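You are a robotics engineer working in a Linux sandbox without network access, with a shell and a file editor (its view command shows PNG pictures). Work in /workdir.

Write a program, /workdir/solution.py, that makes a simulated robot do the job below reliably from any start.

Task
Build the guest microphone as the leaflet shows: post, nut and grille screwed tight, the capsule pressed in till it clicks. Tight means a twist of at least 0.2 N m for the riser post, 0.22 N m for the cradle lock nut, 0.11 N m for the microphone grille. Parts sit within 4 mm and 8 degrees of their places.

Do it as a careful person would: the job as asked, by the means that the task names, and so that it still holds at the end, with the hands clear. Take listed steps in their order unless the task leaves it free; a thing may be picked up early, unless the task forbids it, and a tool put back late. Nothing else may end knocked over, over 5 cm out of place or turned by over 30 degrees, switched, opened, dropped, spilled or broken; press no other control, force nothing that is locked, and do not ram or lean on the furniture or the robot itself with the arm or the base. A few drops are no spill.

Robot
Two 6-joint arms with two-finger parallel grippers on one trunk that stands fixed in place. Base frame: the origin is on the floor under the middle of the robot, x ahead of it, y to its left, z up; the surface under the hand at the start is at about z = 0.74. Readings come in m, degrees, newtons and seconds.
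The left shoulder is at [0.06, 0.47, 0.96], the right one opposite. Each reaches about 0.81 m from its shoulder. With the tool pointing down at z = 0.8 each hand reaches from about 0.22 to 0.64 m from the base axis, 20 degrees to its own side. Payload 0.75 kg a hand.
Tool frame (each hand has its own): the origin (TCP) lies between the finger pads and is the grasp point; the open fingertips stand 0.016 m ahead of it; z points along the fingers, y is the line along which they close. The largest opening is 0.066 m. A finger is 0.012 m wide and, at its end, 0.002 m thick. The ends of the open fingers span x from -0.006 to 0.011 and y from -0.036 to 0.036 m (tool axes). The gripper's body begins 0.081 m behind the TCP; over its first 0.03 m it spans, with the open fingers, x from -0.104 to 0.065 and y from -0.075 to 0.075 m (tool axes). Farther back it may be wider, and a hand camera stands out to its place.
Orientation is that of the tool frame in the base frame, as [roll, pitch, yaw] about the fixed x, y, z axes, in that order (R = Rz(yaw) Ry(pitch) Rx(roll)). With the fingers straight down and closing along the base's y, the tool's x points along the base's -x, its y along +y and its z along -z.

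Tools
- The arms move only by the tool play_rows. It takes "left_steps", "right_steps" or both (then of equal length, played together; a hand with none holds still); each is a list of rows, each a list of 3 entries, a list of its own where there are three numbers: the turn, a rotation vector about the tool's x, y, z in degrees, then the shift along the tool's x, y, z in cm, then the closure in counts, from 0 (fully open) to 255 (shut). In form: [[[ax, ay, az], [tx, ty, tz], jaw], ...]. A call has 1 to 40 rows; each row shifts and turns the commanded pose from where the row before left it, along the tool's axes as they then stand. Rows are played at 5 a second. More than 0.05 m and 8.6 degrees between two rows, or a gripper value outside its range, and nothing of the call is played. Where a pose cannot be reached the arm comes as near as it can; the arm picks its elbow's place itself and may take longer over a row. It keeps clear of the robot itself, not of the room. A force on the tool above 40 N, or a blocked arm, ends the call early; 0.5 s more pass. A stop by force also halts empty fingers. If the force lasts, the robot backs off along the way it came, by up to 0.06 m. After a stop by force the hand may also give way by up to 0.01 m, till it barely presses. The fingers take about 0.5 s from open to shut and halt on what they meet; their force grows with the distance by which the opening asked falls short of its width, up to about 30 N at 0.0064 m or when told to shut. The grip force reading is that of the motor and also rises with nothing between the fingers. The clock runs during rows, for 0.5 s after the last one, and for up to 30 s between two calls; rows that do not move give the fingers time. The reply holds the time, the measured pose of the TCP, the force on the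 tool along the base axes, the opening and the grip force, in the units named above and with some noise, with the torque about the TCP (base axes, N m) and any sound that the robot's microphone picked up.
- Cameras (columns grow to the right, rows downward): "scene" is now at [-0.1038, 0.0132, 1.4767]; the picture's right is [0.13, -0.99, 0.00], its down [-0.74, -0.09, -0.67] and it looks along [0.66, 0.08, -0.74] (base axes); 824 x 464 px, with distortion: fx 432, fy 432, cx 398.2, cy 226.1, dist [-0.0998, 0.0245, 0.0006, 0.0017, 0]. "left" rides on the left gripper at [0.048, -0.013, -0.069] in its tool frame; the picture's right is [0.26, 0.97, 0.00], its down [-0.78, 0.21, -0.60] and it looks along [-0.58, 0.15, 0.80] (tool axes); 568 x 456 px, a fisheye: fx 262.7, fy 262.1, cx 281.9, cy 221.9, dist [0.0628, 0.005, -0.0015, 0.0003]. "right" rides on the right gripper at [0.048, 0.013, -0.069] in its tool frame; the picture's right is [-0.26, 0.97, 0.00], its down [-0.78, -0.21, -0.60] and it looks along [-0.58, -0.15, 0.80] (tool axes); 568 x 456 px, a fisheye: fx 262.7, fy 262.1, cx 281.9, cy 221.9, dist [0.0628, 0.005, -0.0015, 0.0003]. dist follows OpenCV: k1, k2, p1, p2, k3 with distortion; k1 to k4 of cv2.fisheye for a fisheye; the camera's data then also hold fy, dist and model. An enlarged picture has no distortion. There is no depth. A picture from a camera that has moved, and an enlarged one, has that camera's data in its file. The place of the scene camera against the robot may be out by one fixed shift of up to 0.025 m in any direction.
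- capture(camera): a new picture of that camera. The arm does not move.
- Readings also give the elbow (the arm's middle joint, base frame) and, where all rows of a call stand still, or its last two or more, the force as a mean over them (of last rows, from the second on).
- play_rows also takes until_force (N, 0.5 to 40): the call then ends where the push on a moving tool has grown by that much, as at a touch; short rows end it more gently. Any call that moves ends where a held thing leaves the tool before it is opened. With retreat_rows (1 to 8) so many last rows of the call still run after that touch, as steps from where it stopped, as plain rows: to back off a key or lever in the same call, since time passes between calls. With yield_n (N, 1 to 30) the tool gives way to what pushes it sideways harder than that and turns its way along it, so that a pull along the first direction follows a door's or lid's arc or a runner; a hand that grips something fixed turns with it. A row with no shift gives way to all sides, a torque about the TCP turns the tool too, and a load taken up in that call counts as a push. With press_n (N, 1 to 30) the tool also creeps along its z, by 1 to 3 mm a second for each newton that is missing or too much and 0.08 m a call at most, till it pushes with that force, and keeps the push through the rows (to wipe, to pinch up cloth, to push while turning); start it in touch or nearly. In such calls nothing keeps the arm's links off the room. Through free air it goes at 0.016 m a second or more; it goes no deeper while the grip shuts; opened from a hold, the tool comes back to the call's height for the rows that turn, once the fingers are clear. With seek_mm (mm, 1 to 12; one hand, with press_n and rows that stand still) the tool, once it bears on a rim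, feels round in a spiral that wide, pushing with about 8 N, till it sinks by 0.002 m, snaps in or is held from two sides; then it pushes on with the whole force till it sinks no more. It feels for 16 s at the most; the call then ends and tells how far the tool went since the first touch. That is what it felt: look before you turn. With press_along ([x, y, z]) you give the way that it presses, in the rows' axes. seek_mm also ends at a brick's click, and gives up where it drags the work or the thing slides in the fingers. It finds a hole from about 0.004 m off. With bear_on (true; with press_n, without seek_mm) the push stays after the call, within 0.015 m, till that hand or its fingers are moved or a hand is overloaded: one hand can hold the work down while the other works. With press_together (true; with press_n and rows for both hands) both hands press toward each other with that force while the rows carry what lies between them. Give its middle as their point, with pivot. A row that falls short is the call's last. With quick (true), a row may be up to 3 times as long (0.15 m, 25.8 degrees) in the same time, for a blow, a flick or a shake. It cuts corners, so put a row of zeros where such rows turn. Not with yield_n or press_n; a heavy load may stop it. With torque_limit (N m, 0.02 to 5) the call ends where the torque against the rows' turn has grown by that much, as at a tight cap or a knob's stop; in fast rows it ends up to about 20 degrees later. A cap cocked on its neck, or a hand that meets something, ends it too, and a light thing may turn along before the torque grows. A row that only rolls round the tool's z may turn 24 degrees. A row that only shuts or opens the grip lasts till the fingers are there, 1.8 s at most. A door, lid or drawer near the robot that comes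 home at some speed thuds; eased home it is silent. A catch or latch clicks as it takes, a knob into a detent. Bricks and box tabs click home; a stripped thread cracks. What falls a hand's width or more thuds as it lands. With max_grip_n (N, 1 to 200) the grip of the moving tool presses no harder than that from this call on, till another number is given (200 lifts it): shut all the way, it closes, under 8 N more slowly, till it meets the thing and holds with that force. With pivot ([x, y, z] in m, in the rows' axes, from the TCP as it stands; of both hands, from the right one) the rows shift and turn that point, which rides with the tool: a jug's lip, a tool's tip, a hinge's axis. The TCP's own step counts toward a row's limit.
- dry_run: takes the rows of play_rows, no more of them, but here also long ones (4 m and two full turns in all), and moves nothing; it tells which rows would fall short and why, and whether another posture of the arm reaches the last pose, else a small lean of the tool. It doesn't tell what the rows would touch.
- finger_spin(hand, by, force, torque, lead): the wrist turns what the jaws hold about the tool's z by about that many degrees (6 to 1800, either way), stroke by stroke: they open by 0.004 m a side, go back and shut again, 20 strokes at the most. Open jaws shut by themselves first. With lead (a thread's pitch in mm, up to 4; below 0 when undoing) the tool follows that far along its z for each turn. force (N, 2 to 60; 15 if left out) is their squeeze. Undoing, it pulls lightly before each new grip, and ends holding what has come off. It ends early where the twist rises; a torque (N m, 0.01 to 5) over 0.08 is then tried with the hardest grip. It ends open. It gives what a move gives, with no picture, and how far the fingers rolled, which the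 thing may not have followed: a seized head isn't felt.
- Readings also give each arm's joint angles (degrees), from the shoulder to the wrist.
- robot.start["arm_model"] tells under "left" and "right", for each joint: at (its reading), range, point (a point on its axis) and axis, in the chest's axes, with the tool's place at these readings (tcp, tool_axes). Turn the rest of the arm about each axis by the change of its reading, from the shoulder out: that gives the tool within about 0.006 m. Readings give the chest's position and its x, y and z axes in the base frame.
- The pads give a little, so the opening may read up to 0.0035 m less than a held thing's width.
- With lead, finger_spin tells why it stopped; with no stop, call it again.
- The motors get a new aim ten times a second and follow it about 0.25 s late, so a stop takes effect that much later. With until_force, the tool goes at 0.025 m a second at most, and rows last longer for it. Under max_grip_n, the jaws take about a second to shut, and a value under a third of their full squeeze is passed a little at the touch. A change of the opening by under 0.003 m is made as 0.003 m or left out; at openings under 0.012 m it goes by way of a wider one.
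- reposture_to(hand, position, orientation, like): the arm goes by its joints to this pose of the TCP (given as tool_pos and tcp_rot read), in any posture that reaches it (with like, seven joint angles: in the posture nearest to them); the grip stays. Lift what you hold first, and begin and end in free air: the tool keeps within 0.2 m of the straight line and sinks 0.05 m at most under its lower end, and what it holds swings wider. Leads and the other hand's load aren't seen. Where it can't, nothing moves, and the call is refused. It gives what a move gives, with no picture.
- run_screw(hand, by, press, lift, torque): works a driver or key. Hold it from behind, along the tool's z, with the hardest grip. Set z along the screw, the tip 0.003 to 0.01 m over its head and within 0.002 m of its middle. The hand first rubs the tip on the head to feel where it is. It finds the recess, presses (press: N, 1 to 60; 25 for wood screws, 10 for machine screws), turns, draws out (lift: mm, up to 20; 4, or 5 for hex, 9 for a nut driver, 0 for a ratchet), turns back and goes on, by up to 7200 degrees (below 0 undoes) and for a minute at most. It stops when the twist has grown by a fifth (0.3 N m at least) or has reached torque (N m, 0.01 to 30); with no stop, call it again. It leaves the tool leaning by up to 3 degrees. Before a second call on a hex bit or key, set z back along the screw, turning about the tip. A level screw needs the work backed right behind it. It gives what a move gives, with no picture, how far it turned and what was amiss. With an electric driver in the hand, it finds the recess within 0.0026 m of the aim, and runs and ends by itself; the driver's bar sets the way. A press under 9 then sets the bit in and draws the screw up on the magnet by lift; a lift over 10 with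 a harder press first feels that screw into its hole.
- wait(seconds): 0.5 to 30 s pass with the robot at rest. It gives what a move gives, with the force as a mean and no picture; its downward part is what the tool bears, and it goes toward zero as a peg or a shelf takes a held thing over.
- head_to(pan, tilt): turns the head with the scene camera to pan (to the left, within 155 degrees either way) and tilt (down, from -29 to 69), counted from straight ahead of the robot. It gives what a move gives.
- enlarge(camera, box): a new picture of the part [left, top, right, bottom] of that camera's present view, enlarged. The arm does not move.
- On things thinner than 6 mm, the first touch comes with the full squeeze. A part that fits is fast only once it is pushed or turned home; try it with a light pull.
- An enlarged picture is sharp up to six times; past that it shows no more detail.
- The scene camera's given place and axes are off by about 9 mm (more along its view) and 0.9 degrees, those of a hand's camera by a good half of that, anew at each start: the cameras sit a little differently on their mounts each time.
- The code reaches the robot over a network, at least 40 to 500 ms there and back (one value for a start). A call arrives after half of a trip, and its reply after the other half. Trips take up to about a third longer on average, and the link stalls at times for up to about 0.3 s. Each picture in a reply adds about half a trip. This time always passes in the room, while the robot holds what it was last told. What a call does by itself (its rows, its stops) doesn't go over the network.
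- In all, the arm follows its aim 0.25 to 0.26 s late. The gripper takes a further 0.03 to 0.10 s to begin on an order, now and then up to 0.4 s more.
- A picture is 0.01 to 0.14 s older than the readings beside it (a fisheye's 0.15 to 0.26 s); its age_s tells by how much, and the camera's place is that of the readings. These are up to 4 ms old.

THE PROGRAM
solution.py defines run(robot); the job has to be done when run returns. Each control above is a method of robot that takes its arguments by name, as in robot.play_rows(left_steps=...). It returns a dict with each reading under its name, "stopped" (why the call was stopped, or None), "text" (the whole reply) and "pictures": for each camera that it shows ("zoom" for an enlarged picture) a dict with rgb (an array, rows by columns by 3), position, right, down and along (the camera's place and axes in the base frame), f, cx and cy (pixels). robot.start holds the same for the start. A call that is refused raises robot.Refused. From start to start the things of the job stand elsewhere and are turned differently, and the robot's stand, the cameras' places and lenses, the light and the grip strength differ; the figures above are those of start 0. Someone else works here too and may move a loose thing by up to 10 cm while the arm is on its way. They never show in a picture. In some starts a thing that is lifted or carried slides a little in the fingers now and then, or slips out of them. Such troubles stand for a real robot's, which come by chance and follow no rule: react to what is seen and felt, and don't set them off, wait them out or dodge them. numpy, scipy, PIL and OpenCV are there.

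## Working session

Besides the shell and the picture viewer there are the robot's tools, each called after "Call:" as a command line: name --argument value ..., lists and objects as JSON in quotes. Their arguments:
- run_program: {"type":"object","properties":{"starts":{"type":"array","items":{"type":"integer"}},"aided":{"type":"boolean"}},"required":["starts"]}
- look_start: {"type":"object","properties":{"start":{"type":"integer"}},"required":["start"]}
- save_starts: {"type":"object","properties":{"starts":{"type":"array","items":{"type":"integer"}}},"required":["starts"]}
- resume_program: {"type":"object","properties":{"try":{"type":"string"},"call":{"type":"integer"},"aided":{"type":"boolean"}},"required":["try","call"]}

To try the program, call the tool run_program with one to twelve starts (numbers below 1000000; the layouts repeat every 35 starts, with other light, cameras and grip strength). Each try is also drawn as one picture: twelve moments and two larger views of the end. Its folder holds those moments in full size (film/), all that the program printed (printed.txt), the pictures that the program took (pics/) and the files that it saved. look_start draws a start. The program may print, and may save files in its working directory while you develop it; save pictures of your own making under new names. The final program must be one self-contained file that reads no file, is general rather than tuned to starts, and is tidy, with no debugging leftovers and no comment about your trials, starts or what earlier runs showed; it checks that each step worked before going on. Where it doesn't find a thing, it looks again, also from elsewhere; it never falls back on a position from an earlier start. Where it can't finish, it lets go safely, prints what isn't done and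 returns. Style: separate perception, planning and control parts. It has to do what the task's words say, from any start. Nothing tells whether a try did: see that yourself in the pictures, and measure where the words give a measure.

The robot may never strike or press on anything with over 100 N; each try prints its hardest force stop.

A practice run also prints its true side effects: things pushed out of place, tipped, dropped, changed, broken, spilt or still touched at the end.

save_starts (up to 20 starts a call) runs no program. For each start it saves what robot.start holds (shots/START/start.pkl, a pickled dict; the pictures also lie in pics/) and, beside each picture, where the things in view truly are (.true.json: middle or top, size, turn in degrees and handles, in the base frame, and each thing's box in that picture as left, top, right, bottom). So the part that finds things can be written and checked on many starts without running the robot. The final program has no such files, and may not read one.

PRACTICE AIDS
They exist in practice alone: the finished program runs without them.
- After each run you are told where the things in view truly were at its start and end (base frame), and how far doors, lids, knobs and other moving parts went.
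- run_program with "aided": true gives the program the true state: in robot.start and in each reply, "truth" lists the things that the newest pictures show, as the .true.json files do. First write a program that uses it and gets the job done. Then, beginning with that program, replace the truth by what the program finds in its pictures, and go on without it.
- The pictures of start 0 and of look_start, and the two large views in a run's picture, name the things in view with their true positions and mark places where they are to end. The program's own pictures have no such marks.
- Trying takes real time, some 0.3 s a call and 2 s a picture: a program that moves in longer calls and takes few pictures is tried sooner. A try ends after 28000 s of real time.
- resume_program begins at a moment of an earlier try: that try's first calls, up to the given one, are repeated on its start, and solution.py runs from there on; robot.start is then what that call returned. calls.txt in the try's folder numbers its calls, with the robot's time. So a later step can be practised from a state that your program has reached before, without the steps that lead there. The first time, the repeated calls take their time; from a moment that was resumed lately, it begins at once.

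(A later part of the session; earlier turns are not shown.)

```bash
cd /workdir/dev; ls; wc -l src/*.py; cat off.py
```

```text
P.json
__pycache__
a43.py
b43.py
ba0.py
ba1.py
ba_005_start1.pkl
ba_005_start19.pkl
ba_005_start4.pkl
ba_006_start1.pkl
ba_006_start18.pkl
ba_006_start2.pkl
c1.txt
c2.txt
c3.py
c4.py
c5.py
c6.py
cov.py
cov1.txt
cov2.py
dv.py
e1.py
e10.py
e2.py
e3.py
e4.py
e5.py
e6.py
e7.py
e8.py
e9.py
ed.py
err.pkl
err.py
err2.py
ex.py
f0.pkl
f0.py
f1.py
f2.py
hx.py
log
m1.txt
m2.txt
mk.py
mk0.py
mock.py
o1
o2
off.py
see
shapes0.py
show1.py
src
src_042
src_043
src_044
src_045
src_046
src_047
src_old
t1.py
t10.py
t2.py
t3.py
t4.py
t5.py
t6.py
t7.py
t8.py
t9.py
t_cap.py
t_cl.py
t_hold.py
v
w48.pkl
w61.pkl
wrapper.py
wrapper0.py
xl.py
    38 src/a_head.py
   293 src/b_geometry.py
   406 src/c_models.py
   238 src/d_vision.py
    96 src/e_calibration.py
   113 src/f_finder.py
   164 src/g_sight.py
   106 src/h_paths.py
   189 src/i_grasps.py
   204 src/j_postures.py
   215 src/k_arm.py
   355 src/l_skills.py
   315 src/m_fitter.py
   172 src/n_job.py
  2904 total
"""rebuilds the world of a tidy run from its head pictures"""
import sys,glob,json,pickle,time,numpy as np,cv2,dv
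from dv import M
sys.modules['M']=M
globals().update({k:v for k,v in M.__dict__.items() if not k.startswith('__')})
np.set_printoptions(precision=2,suppress=True,linewidth=200)
src=open('mock.py').read(); exec(src[src.index('F0='):src.index('def brief(')])
def pic(f):
    d=json.load(open(f)); d={k:(np.array(v) if isinstance(v,list) else v) for k,v in d.items()}; d['rgb']=cv2.imread(f[:-4]+'png')[:,:,::-1].copy(); return d
def files(run): return sorted(glob.glob(f'/workdir/runs/{run}/pics/*.json'),key=lambda f:int(f.split('/')[-1].split('_')[0]))
def job(run):
    J=Job(Fake()); fs=[f for f in files(run) if '/000_' not in f]; q=list(fs)
    def call(control,**k):
        if control in('capture','enlarge'):
            p=pic(q.pop(0)); return {'pictures':{'scene':p,'zoom':p}}
    real=J.link.call; J.link.call=call; v=J.sight.find_board(); J.link.call=real
    heads=[f for f in fs if 'zoom' in f and json.load(open(f))['position'][2]>1.4]
    return J,v,heads
def view(J,f): return View(pic(f),J.sight.overview.mount,J.sight.overview.board_tone)
def survey(J,views,names):
    W=J.world
    for n in names:
        b,p=find_part(views,W,[W['board'],*J.sight.blockers()],n)
        print(n,round(b,2),None if p is None else (apply(p,SHAPES[n].middle)*1e3,p[:3,2],round(azimuth(p[:3,0]))))
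        if b>.45: W.put(n,p)
```

```bash
cd /workdir/dev; cat src/n_job.py
```

```text
# =============================================================================
# The job
# =============================================================================

PATIENCE = 4800


class Job(Fitter):
    """Builds the parts in one after the other, and checks each before it goes on."""

    def __init__(self, robot):
        super().__init__(robot)
        self.trouble, self.flaws, self.lockings, self.locked = None, [], 0, False

    def persist(self, step, attempts):
        """Repeats a step till it tells that it is done, and sorts things out after each trouble."""
        for _ in range(attempts):
            if self.link.time > PATIENCE:
                raise Trouble("the job takes too long")
            try:
                if self.trouble:
                    self.recover()
                if step():
                    return
            except Trouble as trouble:
                print(f"Trying again: {trouble}.")
                self.trouble = trouble
        raise self.trouble or Trouble("a part does not get to its place")

    def recover(self):
        trouble, self.trouble = self.trouble, None
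        for arm in self.arms.values():
            self.release(arm)
        self.review()
        if isinstance(trouble, Cramped):
            self.make_room(trouble.place)

    def find_foot(self):
        if "foot" not in self.world:
            self.find("foot")
        return True

    def build(self, name):
        """Takes a part one step further. Tells whether it is built in."""
        if name not in self.world:
            self.find(name)
        if not self.world.engaged(name):
            self.move(name)
            return False
        self.world[name].ride(self.world[PARTS[name].base])
        special = {"post": self.screw_post, "nut": self.screw_nut, "capsule": self.click_home, "grille": self.screw_grille}
        special.get(name, self.press_home)(name)
        self.world.build_in(name)
        return True

    def screw_post(self, name):
        self.run_down(name, 0.7 * MM)
        self.tighten(name, FIRM, 4)

    def screw_nut(self, name):
        self.run_down(name, 0.7 * MM)
        for _ in range(3):
            if self.lock_cradle(min(2.5 + 0.6 * self.lockings, 5.5), self.locked):
                return
        raise Trouble("the cradle does not stay the right way round")

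    def lock_cradle(self, within, anew):
        """Tightens the nut, anew after undoing it. Tells whether the cradle has stayed the right way round.

        It does not if the post yields and takes it along.
        """
        if anew:
            self.unlock_cradle()
        if not self.locked:
            self.swivel("cradle", 3 if self.lockings else 1.5, 1.5)
        self.tighten("nut", TIGHT, 2)
        self.locked, self.lockings = True, self.lockings + 1
        self.check(self.arms["left"], "cradle")
        return abs(self.world.misfit("cradle")[3]) < within

    def unlock_cradle(self):
        """Undoes the nut while the other hand keeps the cradle, and so the post, from going along."""
        if "barrel" in self.world.built:
            holder = self.hold_barrel("nut", 7.5 * MM)
        else:
            holder = self.take_to_swivel("cradle", 0, range(50, 91, 5))[0].arm
            holder.steadying = True
        self.loosen("nut")
        self.locked = False
        self.let_go(holder, min(holder.gap + 0.012, FULL_GAP))

    def screw_grille(self, name):
        holder = self.hold_barrel(name, 10 * MM)
        self.run_down(name, 0.5 * MM)
        self.wring(name)
        self.let_go(holder, TAIL_GRIP.width + 12 * MM)

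    def secure_nut(self):
        """Tightens the nut once more, and the post through it, as work on the cradle's end may have eased them."""
        if not self.lock_cradle(4, False):
            try:
                self.lock_cradle(4, True)
            except Cramped:
                if not self.locked:
                    raise
                for arm in self.arms.values():
                    self.release(arm)
        return True

    def look_at(self, name):
        for arm in self.arms.values():
            self.stand_by(arm)
        self.check(self.arms["right"], name)

    def square_flag(self):
        """Turns the flag back, which the barrel has taken along while the grille was screwed on."""
        self.look_at("flag")
        self.swivel("flag", within=3.5)
        return True

    def settle_barrel(self):
        """Presses the barrel down by the grille if it stands high or askew. Tells whether there was no need."""
        self.look_at("barrel")
        _, height, tilt, _ = self.world.misfit("barrel")
        if height < 1.3 * MM and tilt < 2.3:
            return True
        top = PARTS["grille"].rim[1]
        self.press("grille", top * UP, 0, self.on_axis("barrel", PARTS["grille"].place[2] + top)[2])
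        return False

    def finish_off(self):
        """Puts right what screwing the grille on may have upset."""
        for step, flaw in ((self.secure_nut, "the nut may be loose"), (self.square_flag, "the flag may be turned"),
                           (self.settle_barrel, "the barrel may be askew")):
            try:
                self.persist(step, 4)
            except Trouble:
                self.flaws.append(flaw)

    def assemble(self):
        self.prepare()
        self.persist(self.find_foot, 3)
        for name in PARTS:
            with contextlib.suppress(Trouble):
                self.persist(lambda: self.forestall(name), 3)
        for name in PARTS:
            self.persist(lambda: self.build(name), 14)
            if name == "grille":
                self.finish_off()

    def stand_down(self):
        """Lets go and takes both hands away from the work."""
        for arm in self.arms.values() if self.world else ():
            try:
                self.release(arm)
                arm.open(rest=0)
                self.travel(arm, park_joints(arm))
            except Trouble as trouble:
                print(f"The {arm.hand} arm stays where it is: {trouble}.")


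def run(robot):
    job = Job(robot)
    try:
        job.assemble()
    except Trouble as trouble:
        print(f"Giving up: {trouble}.")
    job.stand_down()
    flaws = job.flaws + [f"the {name} is not built in" for name in PARTS if not job.world or name not in job.world.built]
    print(f"Not done: {', '.join(flaws)}." if flaws else "The microphone is built.")
```

```bash
cd /workdir/dev; cat src/l_skills.py
```

```text
# =============================================================================
# Control: looking about, and moving parts
# =============================================================================

def seat_level(name):
    """The belief that shows a part to be at its seat. The bare stud of the post looks much like the nut."""
    return 0.52 if name == "nut" else 0.42


class Mover:
    """Finds parts and moves them with either arm, while the other one watches."""

    def __init__(self, robot):
        self.link = Link(robot)
        self.arms, self.sight = self.link.arms, Sight(self.link)
        self.tried, self.put_aside = set(), set()

    @property
    def world(self):
        return self.sight.world

    def missing(self):
        return [name for name in TINTS if name not in self.world]

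    def other(self, arm):
        return next(each for each in self.arms.values() if each is not arm)

    def room(self, arm, *left_out, watched=False, joints=None):
        """An arm's obstacles, with the other arm as it stands, as it will stand when it watches, or at some joints."""
        other = self.other(arm)
        things = [body for body in self.world.others(*left_out) if body is not arm.held]
        joints = watch_joints(other, self.world) if watched and not other.steadying else joints
        return Room(self.world, arm, things + other.bodies(joints))

    def rooms(self, *left_out):
        return {hand: self.room(arm, *left_out, watched=True) for hand, arm in self.arms.items() if not arm.steadying}

    def travel(self, arm, joints):
        if abs(arm.joints - joints).max() > 3:
            load = Body("load", arm.held.shape, arm.in_hand) if arm.held else None
            arm.follow(self.room(arm).route(arm.joints, joints, arm.opening, load), rest=2)
        else:
            arm.follow([joints], learn=0.7, rest=2)

    def stand_by(self, arm):
        joints = watch_joints(arm, self.world)
        if abs(arm.joints - joints).max() > 4 and not arm.steadying:
            arm.open(rest=0)
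            self.travel(arm, joints)
            self.sight.locate(arm)

    def approach(self, arm, pose, opening, *left_out):
        """Brings the open hand to the pose from which it slides straight in to a grasp."""
        arm.open(opening, rest=0)
        self.travel(arm, arm.model.joints(way_out(self.room(arm, *left_out), pose, opening)))

    def let_go(self, arm, opening):
        arm.relax()
        arm.open(opening)
        arm.drop()
        arm.steadying = False
        arm.glide(way_out(self.room(arm), arm.pose, opening), rest=2, learn=0.5)

    def prepare(self):
        """Finds the board and what lies on it, and how the hands and their cameras truly stand."""
        for arm in self.arms.values():
            arm.follow([park_joints(arm)])
        views = self.sight.find_board()
        for level in (SURE, LIKELY):
            self.sight.survey(self.missing(), views, level)
        views = [view for arm in self.arms.values() for view in self.calibrate(arm) if view]
        self.sight.survey(self.missing(), views, SURE)

    def calibrate(self, arm):
        """Lets a hand's camera look at the fingers, and at the board from several places. Returns its views."""
        views, mounted = [], False
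        for joints in vantages(arm):
            self.travel(arm, joints)
            mounted = mounted or self.sight.find_camera(arm) > LIKELY
            if mounted:
                views.append(self.sight.locate(arm))
        if len(arm.model.sightings) < 4:
            raise Trouble(f"the {arm.hand} camera does not make out the fingers and the board")
        self.travel(arm, park_joints(arm))
        return views

    def find(self, name):
        """Looks for a thing at its seat, from where the hands are, from the head, and then from all over the board."""
        if name in self.tried and self.find_at_seat(name):
            return
        for views in self.lookouts():
            self.sight.survey([name], views, LIKELY if views[0].mount is self.sight.overview.mount else 0.56)
            if name in self.world:
                return
        raise Trouble(f"the {name} is not found")

    def find_at_seat(self, name):
        for arm in self.arms.values():
            self.stand_by(arm)
        self.world.put(name, self.world.seat(name))
        heights = [self.world.on_seat(name, share * PARTS[name].guide) for share in (0.5, 1)]
        best = self.sight.examine(self.arms["left"], self.world[name], spread(2, 3), spread([4, 4, 6], 9), True, heights)
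        if best < seat_level(name) + 0.08 or self.world.sunken(name):
            self.world.forget(name)
        return name in self.world

    def lookouts(self):
        views = list(filter(None, map(self.sight.locate, self.arms.values())))
        if views:
            yield views
        for arm in self.arms.values():
            self.travel(arm, park_joints(arm))
        yield self.sight.halves()
        for arm in self.arms.values():
            arm.open(rest=0)
            for joints in vantages(arm):
                if self.room(arm).clearance(joints, FULL_GAP) > 0.02:
                    self.travel(arm, joints)
                    yield from ([view] for view in [self.sight.locate(arm)] if view)
            self.travel(arm, park_joints(arm))

    def lift_for(self, name):
        """How far a part has to be lifted to be clear of all else."""
        if PARTS[name].base in self.world and self.world.misfit(name)[0] < 0.02:
            return max(PARTS[name].clear - self.world.misfit(name)[1] + 0.012, 0.02)
        return HOVER

    def stand_of(self, name):
        return Stand(self.rooms(), name, self.world[name].pose, self.lift_for(name))

    def move(self, name):
        """Takes a part to its seat, or, if no one grasp serves for that, a step nearer to it."""
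        start, rooms = self.stand_of(name), self.rooms(name)
        seat = Stand(rooms, name, self.world.seat(name), PARTS[name].clear + 0.012, final=True)
        sides, kinds = side_stands(self.world, rooms, name), grasp_kinds(name, GRIPS, ODD_GRIPS)
        self.carry(name, plan_move(start, seat, sides, grasp_kinds(name, GRIPS)) or plan_move(start, seat, sides, kinds)
                   or plan_step(start, tipping_stands(self.world, rooms, name), kinds))

    def set_aside(self, name):
        """Moves a part to a free place that is easy to reach."""
        start, sides = self.stand_of(name), side_stands(self.world, self.rooms(name), name)
        self.carry(name, plan_step(start, sides, grasp_kinds(name, GRIPS))
                   or plan_step(start, sides, grasp_kinds(name, GRIPS, ODD_GRIPS)))

    def forestall(self, name):
        """Sets a part aside if the growing microphone would shut it in. Tells whether there was no need."""
        if name not in self.world:
            self.find(name)
        kinds, costs = grasp_kinds(name, GRIPS, ODD_GRIPS), []
        for world in (self.world.foreseen(name), self.world):
            rooms = {hand: Room(world, arm, world.others()) for hand, arm in self.arms.items()}
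            costs.append(Stand(rooms, name, world[name].pose).least_cost(kinds, 2.5))
            if costs[0] < 2.5:
                return True
        if costs[0] < min(costs[1] + 1, 20):
            return True
        self.set_aside(name)
        return False

    def make_room(self, place):
        """Sets the loose part aside that is nearest to a place. With none left, one that is right there is sought anew."""
        spans = {name: np.linalg.norm((self.world[name].middle - place)[:2]) for name in self.world.loose()
                 if not self.world[name].carrier and name not in self.put_aside}
        near = sorted((name for name in spans if 0.015 < spans[name] < 0.2), key=spans.get)
        if near:
            self.put_aside.add(near[0])
            self.set_aside(near[0])
        for name in spans:
            if not near and spans[name] < 0.015:
                self.world.lose(name, place)

    def shove(self, name):
        """Pushes a part that cannot be grasped some way off with the shut fingertips."""
        body = self.world[name]
        arm, pose, stroke = plan_shove(self.world, self.rooms(), self.rooms(name), name)
        self.stand_by(self.other(arm))
        arm.open(0, rest=0)
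        self.travel(arm, arm.model.joints(shifted(pose, HOVER * UP)))
        planned = body.middle
        self.check(arm, name)
        pose = shifted(pose, (body.middle - planned) * [1, 1, 0])
        if np.linalg.norm(body.middle - planned) < 0.012 and self.room(arm).clearance(arm.model.joints(pose), 0) > 0:
            arm.glide(shifted(pose, 0.012 * UP), learn=0.7)
            arm.settle(shifted(pose, MM * UP), 1.5 * MM, 1.5 * MM, FINGERTIP, 4)
            for share in (0.35, 0.7, 1):
                arm.glide(shifted(pose, share * stroke + MM * UP), 0.06, learn=0.3)
            arm.glide(shifted(pose, 0.85 * stroke + 2 * HOVER * UP), learn=0.5, rest=2)
            body.pose = shifted(body.pose, 0.85 * stroke)
            self.stand_by(arm)
            self.world.forget(name)

    def carry(self, name, grasps):
        """Takes a part with the first of two grasps, and sets it where the second one has it. Without any, shoves it."""
        if grasps is None:
            return self.shove(name)
        taken, placed = grasps
        arm = taken.arm
        try:
            if not self.grasp(taken):
                return
            arm.glide(shifted(arm.pose, taken.stand.rise * UP), learn=0.5)
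            self.insert(placed) if placed.stand.final else self.set_down(placed)
        except Trouble as trouble:
            taken.shun()
            if arm.held and not isinstance(trouble, Slip) and self.still_holds(arm, taken.grip):
                self.put_back(taken)
            raise
        self.let_go(arm, placed.opening)
        elsewhere = [self.world[name].pose]
        if placed.stand.final:
            self.world[name].pose = self.world.on_seat(name, PARTS[name].stop)
        self.check(arm, name, elsewhere)

    def still_holds(self, arm, grip):
        """Feels whether the load is still between the fingers, and forgets it if it is not."""
        arm.shut(grip.force)
        if arm.gap < 0.4 * grip.width:
            self.world.forget(arm.drop().name)
        return arm.held is not None

    def check(self, arm, name, elsewhere=(), level=0.42):
        """Measures a part anew, or the barrel that it is fixed to. It is lost if it is not seen about where it was."""
        body, place = self.world[name], self.world[name].middle
        if name in self.world.built and name in PERIODS:
            best = self.sight.examine(arm, body, self.world.play()[body], SWIVEL)
        elif name in self.world.built:
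            best = self.sight.examine(arm, self.world["barrel"], ROCKING / 4, ROCKING)
        elif not self.world.uneven(body) and apply(body.pose, body.shape.corners)[:, 2].min() < BOARD_Z + 4 * MM:
            rest_on_ground(self.world, body, body.middle + UP)
            best = self.sight.examine(arm, body, spread([3, 3, 0.3], [2, 2, 4]), spread([9, 9, 0.3], [2, 2, 8]), False)
        else:
            best = self.sight.examine(arm, body, spread(2, 3), spread([4, 4, 6], 9), elsewhere=elsewhere)
        if best < level or self.world.sunken(name):
            self.world.lose(name, place)
            raise Trouble(f"the {name} is not where it was thought to be")

    def grasp(self, grasp):
        """Closes a hand on a part. Tells whether it has, or has found the part too far off for this grasp."""
        arm, grip, body = grasp.arm, grasp.grip, self.world[grasp.stand.name]
        self.stand_by(self.other(arm))
        arm.open(grasp.opening, rest=0)
        planned = grasp.stand.pose @ grasp.pose
        self.travel(arm, arm.model.joints(shifted(planned, grasp.stand.rise * UP)))
        self.check(arm, body.name)
        pose = body.pose @ grasp.pose
        off = twist_between(planned, pose)
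        if np.linalg.norm(off[:3]) > 0.015 or np.linalg.norm(off[3:]) > 12 or self.world.engaged(body.name):
            return False
        if not reachable(arm, pose, 0.012) or self.room(arm).clearance(arm.model.joints(pose), grasp.opening, MM) < 0:
            return False
        arm.glide(shifted(pose, max(grasp.stand.rise - 0.01, 0.015) * UP), learn=0.8)
        arm.glide(shifted(pose, 6 * MM * UP), learn=0.6)
        arm.glide(shifted(pose, 1.5 * MM * UP), learn=0.4)
        if not arm.settle(shifted(pose, 0.4 * MM * UP), 1.2 * MM, 1.2 * MM, GRIP_POINT, 4) and \
                max(np.abs(arm.miss(pose, GRIP_POINT))) > 3 * MM:
            raise Trouble(f"the fingers do not get round the {body.name}")
        if grip.pinch and body.axis[2] > 0.9:
            arm.open(grip.width - grip.pinch, 4)
        else:
            arm.shut(grip.force)
        if not grip.fits(arm.gap):
            raise Trouble(f"the fingers have not closed on the {body.name}")
        across = (apply(body.pose, apply(grasp.pose, GRIP_POINT)) - apply(arm.pose, GRIP_POINT)) @ arm.pose[:3, 1]
        body.pose = shifted(body.pose, -across * arm.pose[:3, 1])
        arm.take(body)
        return True

    def check_load(self, arm, soft):
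        """Measures how a part lies in the hand. A soft one is out of round there, and is borne out less well."""
        body, frame = arm.held, arm.pose @ make_pose(GRIP_POINT)
        near, wide = (spread_about(frame, body.place, deviation)
                      for deviation in (spread([2, 0.7, 2], [1.5, 3, 1.5]), spread([4, 0.7, 4], [2, 9, 2])))
        if self.sight.examine(arm, body, near, wide) < (0.22 if soft else 0.5):
            raise Trouble(f"the {body.name} is not seen in the hand")

    def reach_over(self, placed, goal, height):
        """Brings the load to a height over a goal, and returns the hand pose that sets it on the goal."""
        arm = placed.arm
        for _ in range(2):
            before = aligned(arm, goal() @ placed.pose, goal())
            self.travel(arm, arm.model.joints(shifted(before, (height + 0.024) * UP)))
            arm.glide(shifted(before, (height + 9 * MM) * UP), learn=0.7, rest=2)
            self.check_load(arm, placed.grip.soft)
            pose = aligned(arm, goal() @ placed.pose, goal())
            joints = arm.model.joints(pose)
            if joint_margin(joints) < -2 or self.room(arm).clearance(joints, arm.gap, MM) < -2 * MM:
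                raise Trouble(f"the {arm.held.name} has shifted too far in the hand")
            if np.linalg.norm(twist_between(before, pose)[:3]) < 6 * MM:
                break
        return pose

    def set_down(self, placed):
        """Sets the load down at a stand."""
        self.touch_down(placed.arm, self.reach_over(placed, lambda: placed.stand.pose, 0.01))

    def put_back(self, taken):
        """Sets the load down where it was taken from, as it now lies in the hand."""
        arm, pose = taken.arm, taken.stand.pose @ taken.pose
        lows = [apply(part, arm.held.shape.corners)[:, 2].min() for part in (taken.stand.pose, pose @ arm.in_hand)]
        pose = shifted(pose, max(lows[0] - lows[1], 0) * UP)
        if self.world.misfit(taken.stand.name)[0] < 0.02:
            arm.glide(shifted(arm.pose, self.lift_for(taken.stand.name) * UP), learn=0)
        self.travel(arm, arm.model.joints(shifted(pose, taken.stand.rise * UP)))
        self.touch_down(arm, pose)
        self.let_go(arm, taken.opening)

    def touch_down(self, arm, pose):
        arm.settle(shifted(pose, 7 * MM * UP), 1.5 * MM, 2 * MM, GRIP_POINT, 3)
        arm.lower(pose, 6 * MM, -2 * MM, 2.7 * MM, GRIP_POINT)

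    def insert(self, placed):
        """Lowers the load to its seat, or to the thread or the catch that holds it up."""
        arm, name = placed.arm, placed.stand.name
        part = PARTS[name]
        self.tried.add(name)
        top, inside = part.guide + 2.5 * MM, part.guide - 7.5 * MM
        for _ in range(4):
            pose = self.reach_over(placed, lambda: self.world.seat(name), part.clear)
            point = arm.in_hand[:3, 3]
            if part.guide < part.clear:
                arm.settle(shifted(pose, (part.clear + 3 * MM) * UP), MM, 1.5 * MM, point, 4)
            if part.slides:
                arm.settle(shifted(pose, (part.guide + 2 * MM) * UP), 0.6 * MM, 1.2 * MM, point, 12)
                return
            for _ in range(2):
                arm.settle(shifted(pose, top * UP), 0.5 * MM, 1.3 * MM, point)
                arm.lower(pose, top, inside, 2.5 * MM, point)
                if arm.feel(pose, part.guide, point) < part.guide - 3.5 * MM:
                    if arm.lower(pose, inside, min(part.stop, inside), 6 * MM, point) < part.stop + 6 * MM:
                        arm.lower(pose, part.stop, part.stop - 3 * MM, 3 * MM, point)
                    return
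                arm.glide(shifted(pose, (top + 3 * MM) * UP), learn=0)
            arm.glide(shifted(pose, (part.clear + 8 * MM) * UP), learn=0)
        raise Trouble(f"the {name} does not go in")

    def release(self, arm):
        """Lets go of whatever a hand holds, as low as there is room for, and backs off from what it is near."""
        room = self.room(arm)
        if arm.held:
            load, pose = Body("load", arm.held.shape, arm.in_hand), arm.pose
            while joint_margin(joints := arm.model.joints(shifted(pose, -4 * MM * UP))) > 0 and \
                    room.clearance(joints, arm.gap, MM, load) > 0:
                pose = shifted(pose, -4 * MM * UP)
            arm.glide(pose, learn=0)
        if arm.held or arm.steadying or room.clearance(arm.joints, arm.gap) < 0.015:
            self.let_go(arm, min(arm.gap + 0.012, FULL_GAP))

    def review(self):
        """Looks over the board from the head, and anew for whatever is no longer where it was."""
        for arm in self.arms.values():
            arm.open(rest=0)
            self.travel(arm, park_joints(arm))
        self.sight.recheck(self.sight.halves())
```

```bash
cd /workdir/dev; cat src/f_finder.py src/g_sight.py
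```

```text
# =============================================================================
# Perception: finding a part that may lie anywhere
# =============================================================================

def tint_match(view, name, tone):
    """How well colours of the picture suit a part, from 0 to 1."""
    mean, deviation = TINTS[name]
    red, green, blue = np.moveaxis(np.log(tone) - view.board_tone, -1, 0)
    return np.exp(-0.5 * (((np.stack([red - green, blue - green, green], -1) - mean) / deviation) ** 2).sum(axis=-1))


def belief(views, body, blockers):
    """How well the edges and the colours of the pictures bear out a part at its pose, from 0 to 1."""
    matches = [np.zeros(1)]
    for view in views:
        eye, points = view.mount.place, apply(body.pose, body.shape.cloud)
        points = points[view.shows(view.project(points))]
        for other in filter(view.may_show, blockers):
            if other is not body:
                points = points[other.depth(eye, points - eye) > 1]
        if len(points):
            matches.append(tint_match(view, body.name, view.sample(view.tone, view.project(points)[None])[0]))
    return quality(views, [body], blockers) * min(1, np.concatenate(matches).mean() / 0.22)


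def leads(view, world, known, name, count):
    """Pixels with scores, about which edges in a part's colour run both ways and nothing known explains them."""
    cell = 4
    open_ = cv2.dilate(tint_match(view, name, view.tone[::cell, ::cell]), np.ones((3, 3)))
    unknown = np.ones_like(open_)
    for body in filter(view.may_show, known):
        for solid in body.shape.solids if body.name not in ("board", "foot") else ():
            hull = cv2.convexHull((view.project(apply(body.pose, solid.corners())) / cell).round().astype(np.int32))
            cv2.fillConvexPoly(unknown, hull, 0.7 if body.name in FIXTURES else 0.3)
    for pixel in Outline(view, known, [], cell).pixels:
        cv2.circle(unknown, (pixel / cell).round().astype(int).tolist(), 1, 0, -1)
    open_ *= unknown
    pixels = cell * np.indices(open_.shape)[::-1].reshape(2, -1).T
    places = view.on_plane(pixels, BOARD_Z + 0.02)
    outside = world.outside(places).clip(0)
    size = 0.55 * SHAPES[name].radius / np.median(view.pixel_size(places))
    edges = np.array([cv2.GaussianBlur(way[1:-1, 1:-1] * open_, (0, 0), size / cell) for way in view.edge_map(cell)])
    scores = np.sqrt(edges[:4] * edges[4:]).mean(axis=0).ravel() / (1 + (outside / 0.06) ** 2)
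    scores *= (scores > 0.004) & (outside < 0.25)
    return [(scores[k], pixels[k]) for k in best_apart(scores, pixels, 2.2 * size, count)]


def guesses(view, name, pixel, rest):
    """The likeliest poses, with scores, of a part that rests in a certain way about a pixel."""
    shape = SHAPES[name]
    size = float(view.pixel_size(view.on_plane(pixel, BOARD_Z))[0])
    cell = int(np.clip(2.5 * MM / size, 3, 7))
    twists = twist_grid(*((axis, shape.radius + 2 * MM, 0.8 * cell * size) for axis in (0, 1)))
    period = PERIODS.get(name, 0) if abs(rest[2, 2]) > 0.99 else 360
    height = apply(rest, shape.middle)[2]
    place, found = view.on_plane(pixel, BOARD_Z + height)[0] - height * UP, []
    yaws = np.linspace(0, period, int(np.radians(period) * shape.radius / (8 * MM)) + 1, endpoint=False)
    for yaw in yaws:
        body = Body(name, shape, make_pose(place, rot_z(yaw)) @ rest)
        scores = Outline(view, [body], [], 2 * cell).scan(body, twists, cell)
        found.append((scores.max(), nudged(body.pose, twists[scores.argmax()])))
    return [found[k] for k in best_apart(np.array([score for score, _ in found]) + 1, yaws[:, None], 13, 5)]


def rest_on_ground(world, body, eye):
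    """Slides a part along the line of sight till it bears on the table, the board, the foot or a socket."""
    ray, cloud = body.middle - eye, apply(body.pose, body.shape.cloud)
    for level in (TABLE_Z, BOARD_Z, BOARD_Z + 0.016, FOOT_Z, BOARD_Z + 0.03):
        shift = ray * (level - apply(body.pose, body.shape.corners)[:, 2].min()) / min(ray[2], -1e-3)
        if (world.support(cloud + shift) - (cloud + shift)[:, 2]).max() < 4 * MM:
            break
    body.pose = shifted(body.pose, shift)


def distinctness(outline, others):
    """How far an outline is borne out by edges that run all ways and are not those of other things, from 0 to 1."""
    support = outline.support() * (others.query(outline.pixels)[0] > 2)
    ways = outline.weights * (np.array([rot_z(angle)[:2, 0] for angle in (0, 45, 90, 135)]) @ outline.along.T) ** 4
    return min(1, (ways @ support / (ways.sum(axis=1) + 1)).min() / 0.35)


def match_part(view, world, known, name, pixel, tries):
    """The belief in a part that is placed where it best explains the picture about a pixel, and its pose."""
    by_rest = [guesses(view, name, pixel, rest) for rest in resting_poses(name)]
    options = sorted(itertools.chain(*by_rest), key=lambda guess: -guess[0])
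    blockers, results = [body for body in known if body.name != "board"], []
    others = cKDTree(np.vstack([Outline(view, known, [], 3).pixels, [-9, -9]]))
    flat, any_way = spread([4, 4, 0.1], [0.1, 0.1, 6]), spread([5, 5, 0.5], [15, 15, 6])
    for (_, pose), deviation in [*((guess, flat) for guess in options[:tries]), (by_rest[0][0], flat),
                                 *((guess, any_way) for guess in (*by_rest[0][:3], options[0]))]:
        body = Body(name, SHAPES[name], pose)
        rest_on_ground(world, body, view.mount.place)
        if deviation is flat or world.uneven(body):
            search([view], [body], blockers, body, deviation, 1 if deviation is flat else 3, 1500)
            rest_on_ground(world, body, view.mount.place)
            fit([view], [body], blockers, {body: deviation / 3}, MM)
            share = view.shows(view.project(apply(body.pose, body.shape.corners))).mean() * world.likelihood(body)
            share *= distinctness(Outline(view, [body], blockers, 5), others)
            results.append((share * belief([view], body, blockers), body.pose))
    return max(results, key=lambda result: result[0])


def find_part(views, world, known, name, tries=9):
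    """The belief in the likeliest pose of a part in any of the views, and that pose."""
    best = 0.0, None
    options = [(score, view, pixel) for view in views for score, pixel in leads(view, world, known, name, tries)]
    for _, view, pixel in sorted(options, key=lambda option: -option[0])[:tries]:
        best = max(best, match_part(view, world, known, name, pixel, 3), key=lambda result: result[0])
        if best[0] > 0.7:
            break
    return best


# =============================================================================
# Perception: the cameras
# =============================================================================

SURE, LIKELY = 0.62, 0.47
SWIVEL, ROCKING = spread(0.01, [0.01, 0.01, 10]), spread([2, 2, 3], [3.5, 3.5, 0.01])


class Sight:
    """Takes pictures and keeps the world, the cameras' stands and the arms' calibrations true to them."""

    def __init__(self, link):
        self.link, self.arms = link, link.arms
        self.world = self.overview = None
        self.wholes = {}

    def blockers(self):
        return self.world.others("board") + [body for arm in self.arms.values() for body in arm.bodies()]

    def capture(self, camera):
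        return self.link.call("capture", camera=camera)["pictures"][camera]

    def enlarged(self, camera, whole, point, radius):
        """An enlarged view of a ball about a point."""
        aspect = whole.size / whole.size.min() if camera == "scene" else np.ones(2)
        half = np.clip(radius / whole.pixel_size(point), whole.size.min() / 12, whole.size.min() / 2.2) * aspect
        middle = np.clip(whole.project(point), half, whole.size - half)
        box = np.r_[middle - half, middle + half].round().astype(int).tolist()
        return View(self.link.call("enlarge", camera=camera, box=box)["pictures"]["zoom"], whole.mount, whole.board_tone)

    def from_head(self, point, radius):
        return self.enlarged("scene", self.overview, point, radius)

    def from_hand(self, arm):
        return View(self.capture(arm.hand), arm.eye, self.wholes[arm.hand].board_tone)

    def halves(self):
        """Two views from the head that cover the board and the table about it."""
        return [self.from_head(self.world["board"].place + [0.015, y, 0.01], 0.21) for y in (0.22, -0.22)]

    def find_board(self):
        """Pins the world to the board, and finds the true stand of the scene camera in it."""
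        middle = np.array([0.46, 0.03, BOARD_Z])
        for pan, tilt in ((0, 50), (12, 46), (-12, 54)):
            self.link.call("head_to", pan=pan, tilt=tilt)
            self.link.call("wait", seconds=0.5)
            picture = self.capture("scene")
            head = Body("scene camera", None, camera_pose(picture))
            self.overview = View(picture, head)
            if search([self.overview], World(middle).others(), [], head, spread([45, 45, 12], 0.7), 12) > LIKELY:
                break
        else:
            raise Trouble("the parts board is not seen")
        shift = (picture["position"] - head.place) * [1, 1, 0]
        self.world, head.pose = World(middle + shift), shifted(head.pose, shift)
        self.overview.balance(self.world["board"])
        views = self.halves()
        fit([*views, self.overview], self.world.others(), [], {head: spread(10, 1)}, 3 * MM)
        return views

    def find_camera(self, arm):
        """Measures where a camera sits on its hand, from the edges of the open fingers."""
        picture = self.capture(arm.hand)
        nominal = inverse(nudged(np.eye(4), HAND_IN_TOOL)) @ inverse(arm.tool) @ camera_pose(picture)
        whole = View(picture, Body("camera", None, nominal))
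        views = [whole, self.enlarged(arm.hand, whole, np.array([0, 0, -0.005]), 0.05)]
        best = search(views, finger_bodies(np.eye(4), arm.gap), [], whole.mount, spread(4, 0.4))
        arm.model.camera = whole.mount.pose
        arm.update()
        self.wholes[arm.hand] = View(picture, arm.eye)
        self.wholes[arm.hand].balance(self.world["board"])
        return best

    def survey(self, names, views, level=LIKELY):
        """Looks for things anywhere in some views, and from the head more closely where it sees one."""
        for name in names:
            known = [self.world["board"], *self.blockers()]
            best, pose = find_part(views, self.world, known, name)
            if best > 0.3 and views[0].mount is self.overview.mount:
                middle = apply(pose, SHAPES[name].middle)
                view = self.from_head(middle, max(0.07, SHAPES[name].radius))
                best, pose = match_part(view, self.world, known, name, view.project(middle), 5)
            if best > level:
                self.world.put(name, pose)

    def recheck(self, views):
        """Finds the foot anew if some views from the head do not bear it out, and so the loose parts."""
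        if "foot" in self.world and quality(views, [self.world["foot"]], self.blockers()) < SURE:
            foot = self.world["foot"]
            self.seek([self.from_head(foot.middle, 0.19)], foot, spread([45, 45, 0.01], 0.001), [foot.offset])
        for name in self.world.loose():
            if not self.world[name].carrier and belief(views, self.world[name], self.blockers()) < 0.3:
                self.world.forget(name)
        self.survey([name for name in TINTS if name not in self.world], views, SURE)

    def locate(self, arm):
        """Learns from a picture where an arm's camera stands. Returns the view, or None if it is not made out."""
        view = self.from_hand(arm)
        doubt, expected = 4 * arm.model.doubt(arm.joints), arm.eye.pose
        landmarks, blockers = [body for body in self.world.others() if body is not arm.held], self.blockers()
        reach = np.sqrt(doubt[:3, :3].trace() + doubt[3:, 3:].trace() * np.radians(0.2) ** 2)
        if reach > 6 * MM:
            search([view], landmarks, blockers, arm.eye, doubt / 3)
        spreads = fit([view], landmarks, blockers, {arm.eye: doubt}, np.clip(reach, 2 * MM, 4 * MM),
                      priors={arm.eye: expected})
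        made_out = quality([view], landmarks, blockers) > 0.4
        view.mount = Body("camera", None, arm.eye.pose)
        if made_out:
            arm.model.learn(arm.joints, arm.eye.pose, spreads[arm.eye])
        arm.update()
        return view if made_out else None

    def examine(self, arm, body, near, wide, watched=True, elsewhere=()):
        """Measures a thing and the microphone, with an arm's camera and, if watched, that of the other one.

        The thing should lie within the spread near; else it is sought within the
        spread wide, also about the poses elsewhere. Returns the belief in what is found.
        """
        views, eyes = [self.from_hand(arm)], [arm]
        for other in self.arms.values():
            whole = self.wholes[other.hand]
            if watched and other is not arm and whole.shows(whole.project(body.middle), 20):
                views.insert(0, self.enlarged(other.hand, whole, body.middle - 0.012 * UP, body.shape.radius + 0.035))
                eyes.append(other)
        bodies, blockers = self.world.others(), self.blockers()
        free = {**{each.eye: 4 * each.model.doubt(each.joints) for each in eyes}, **self.world.play(), body: near}
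        priors = {each: each.offset if each is body else self.world.nominal(each) for each in free}
        spreads = fit(views, bodies, blockers, free, 3 * MM, priors=priors)
        doubtful = [(each, deviation) for each, deviation in {**self.far_play(), body: wide}.items()
                    if self.is_doubtful(views, each, SURE if each is body else LIKELY)]
        for each, deviation in doubtful:
            self.seek(views, each, deviation, [*self.world.turns(each, priors[each]), *(elsewhere if each is body else ())])
            priors[each] = each.offset
        if doubtful:
            spreads = fit(views, bodies, blockers, free, 1.5 * MM, priors=priors)
        if self.is_doubtful(views[-1:], self.world["foot"], 0.2, 60):
            raise Trouble("the foot is not where it was")
        best = belief(views, body, blockers)
        if quality(views[-1:], bodies, blockers) > 0.45:
            arm.model.learn(arm.joints, arm.eye.pose, spreads[arm.eye])
        for each in eyes:
            each.update(keep_load=True)
        return best

    def far_play(self):
        """How far a knock may have moved the foot, the cradle and the barrel."""
        play = {"foot": spread([7, 7, 0.01], 0.001), "cradle": SWIVEL, "barrel": ROCKING}
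        return {body: play[body.name] for body in self.world.play() if body.name in play}

    def is_doubtful(self, views, body, level, share=15):
        """Whether any view that shows a fair share of a thing fails to bear it out."""
        outlines = [Outline(view, [body], self.blockers(), 5) for view in views]
        return any(outline.weights.sum() > share and outline.quality() < level for outline in outlines)

    def seek(self, views, body, deviation, priors):
        """Searches each view for a thing about some offsets, and leaves it where they all bear it out best."""
        bodies, blockers = [each for each in self.world.others() if body in each.chain()], self.blockers()
        found = [(quality(views, bodies, blockers) + 0.04, body.offset)]
        for prior, first in itertools.product(priors, range(len(views))):
            body.offset = prior
            found.append((search(views[first:] + views[:first], bodies, blockers, body, deviation, 4), body.offset))
        body.offset = max(found, key=lambda entry: entry[0])[1]
```

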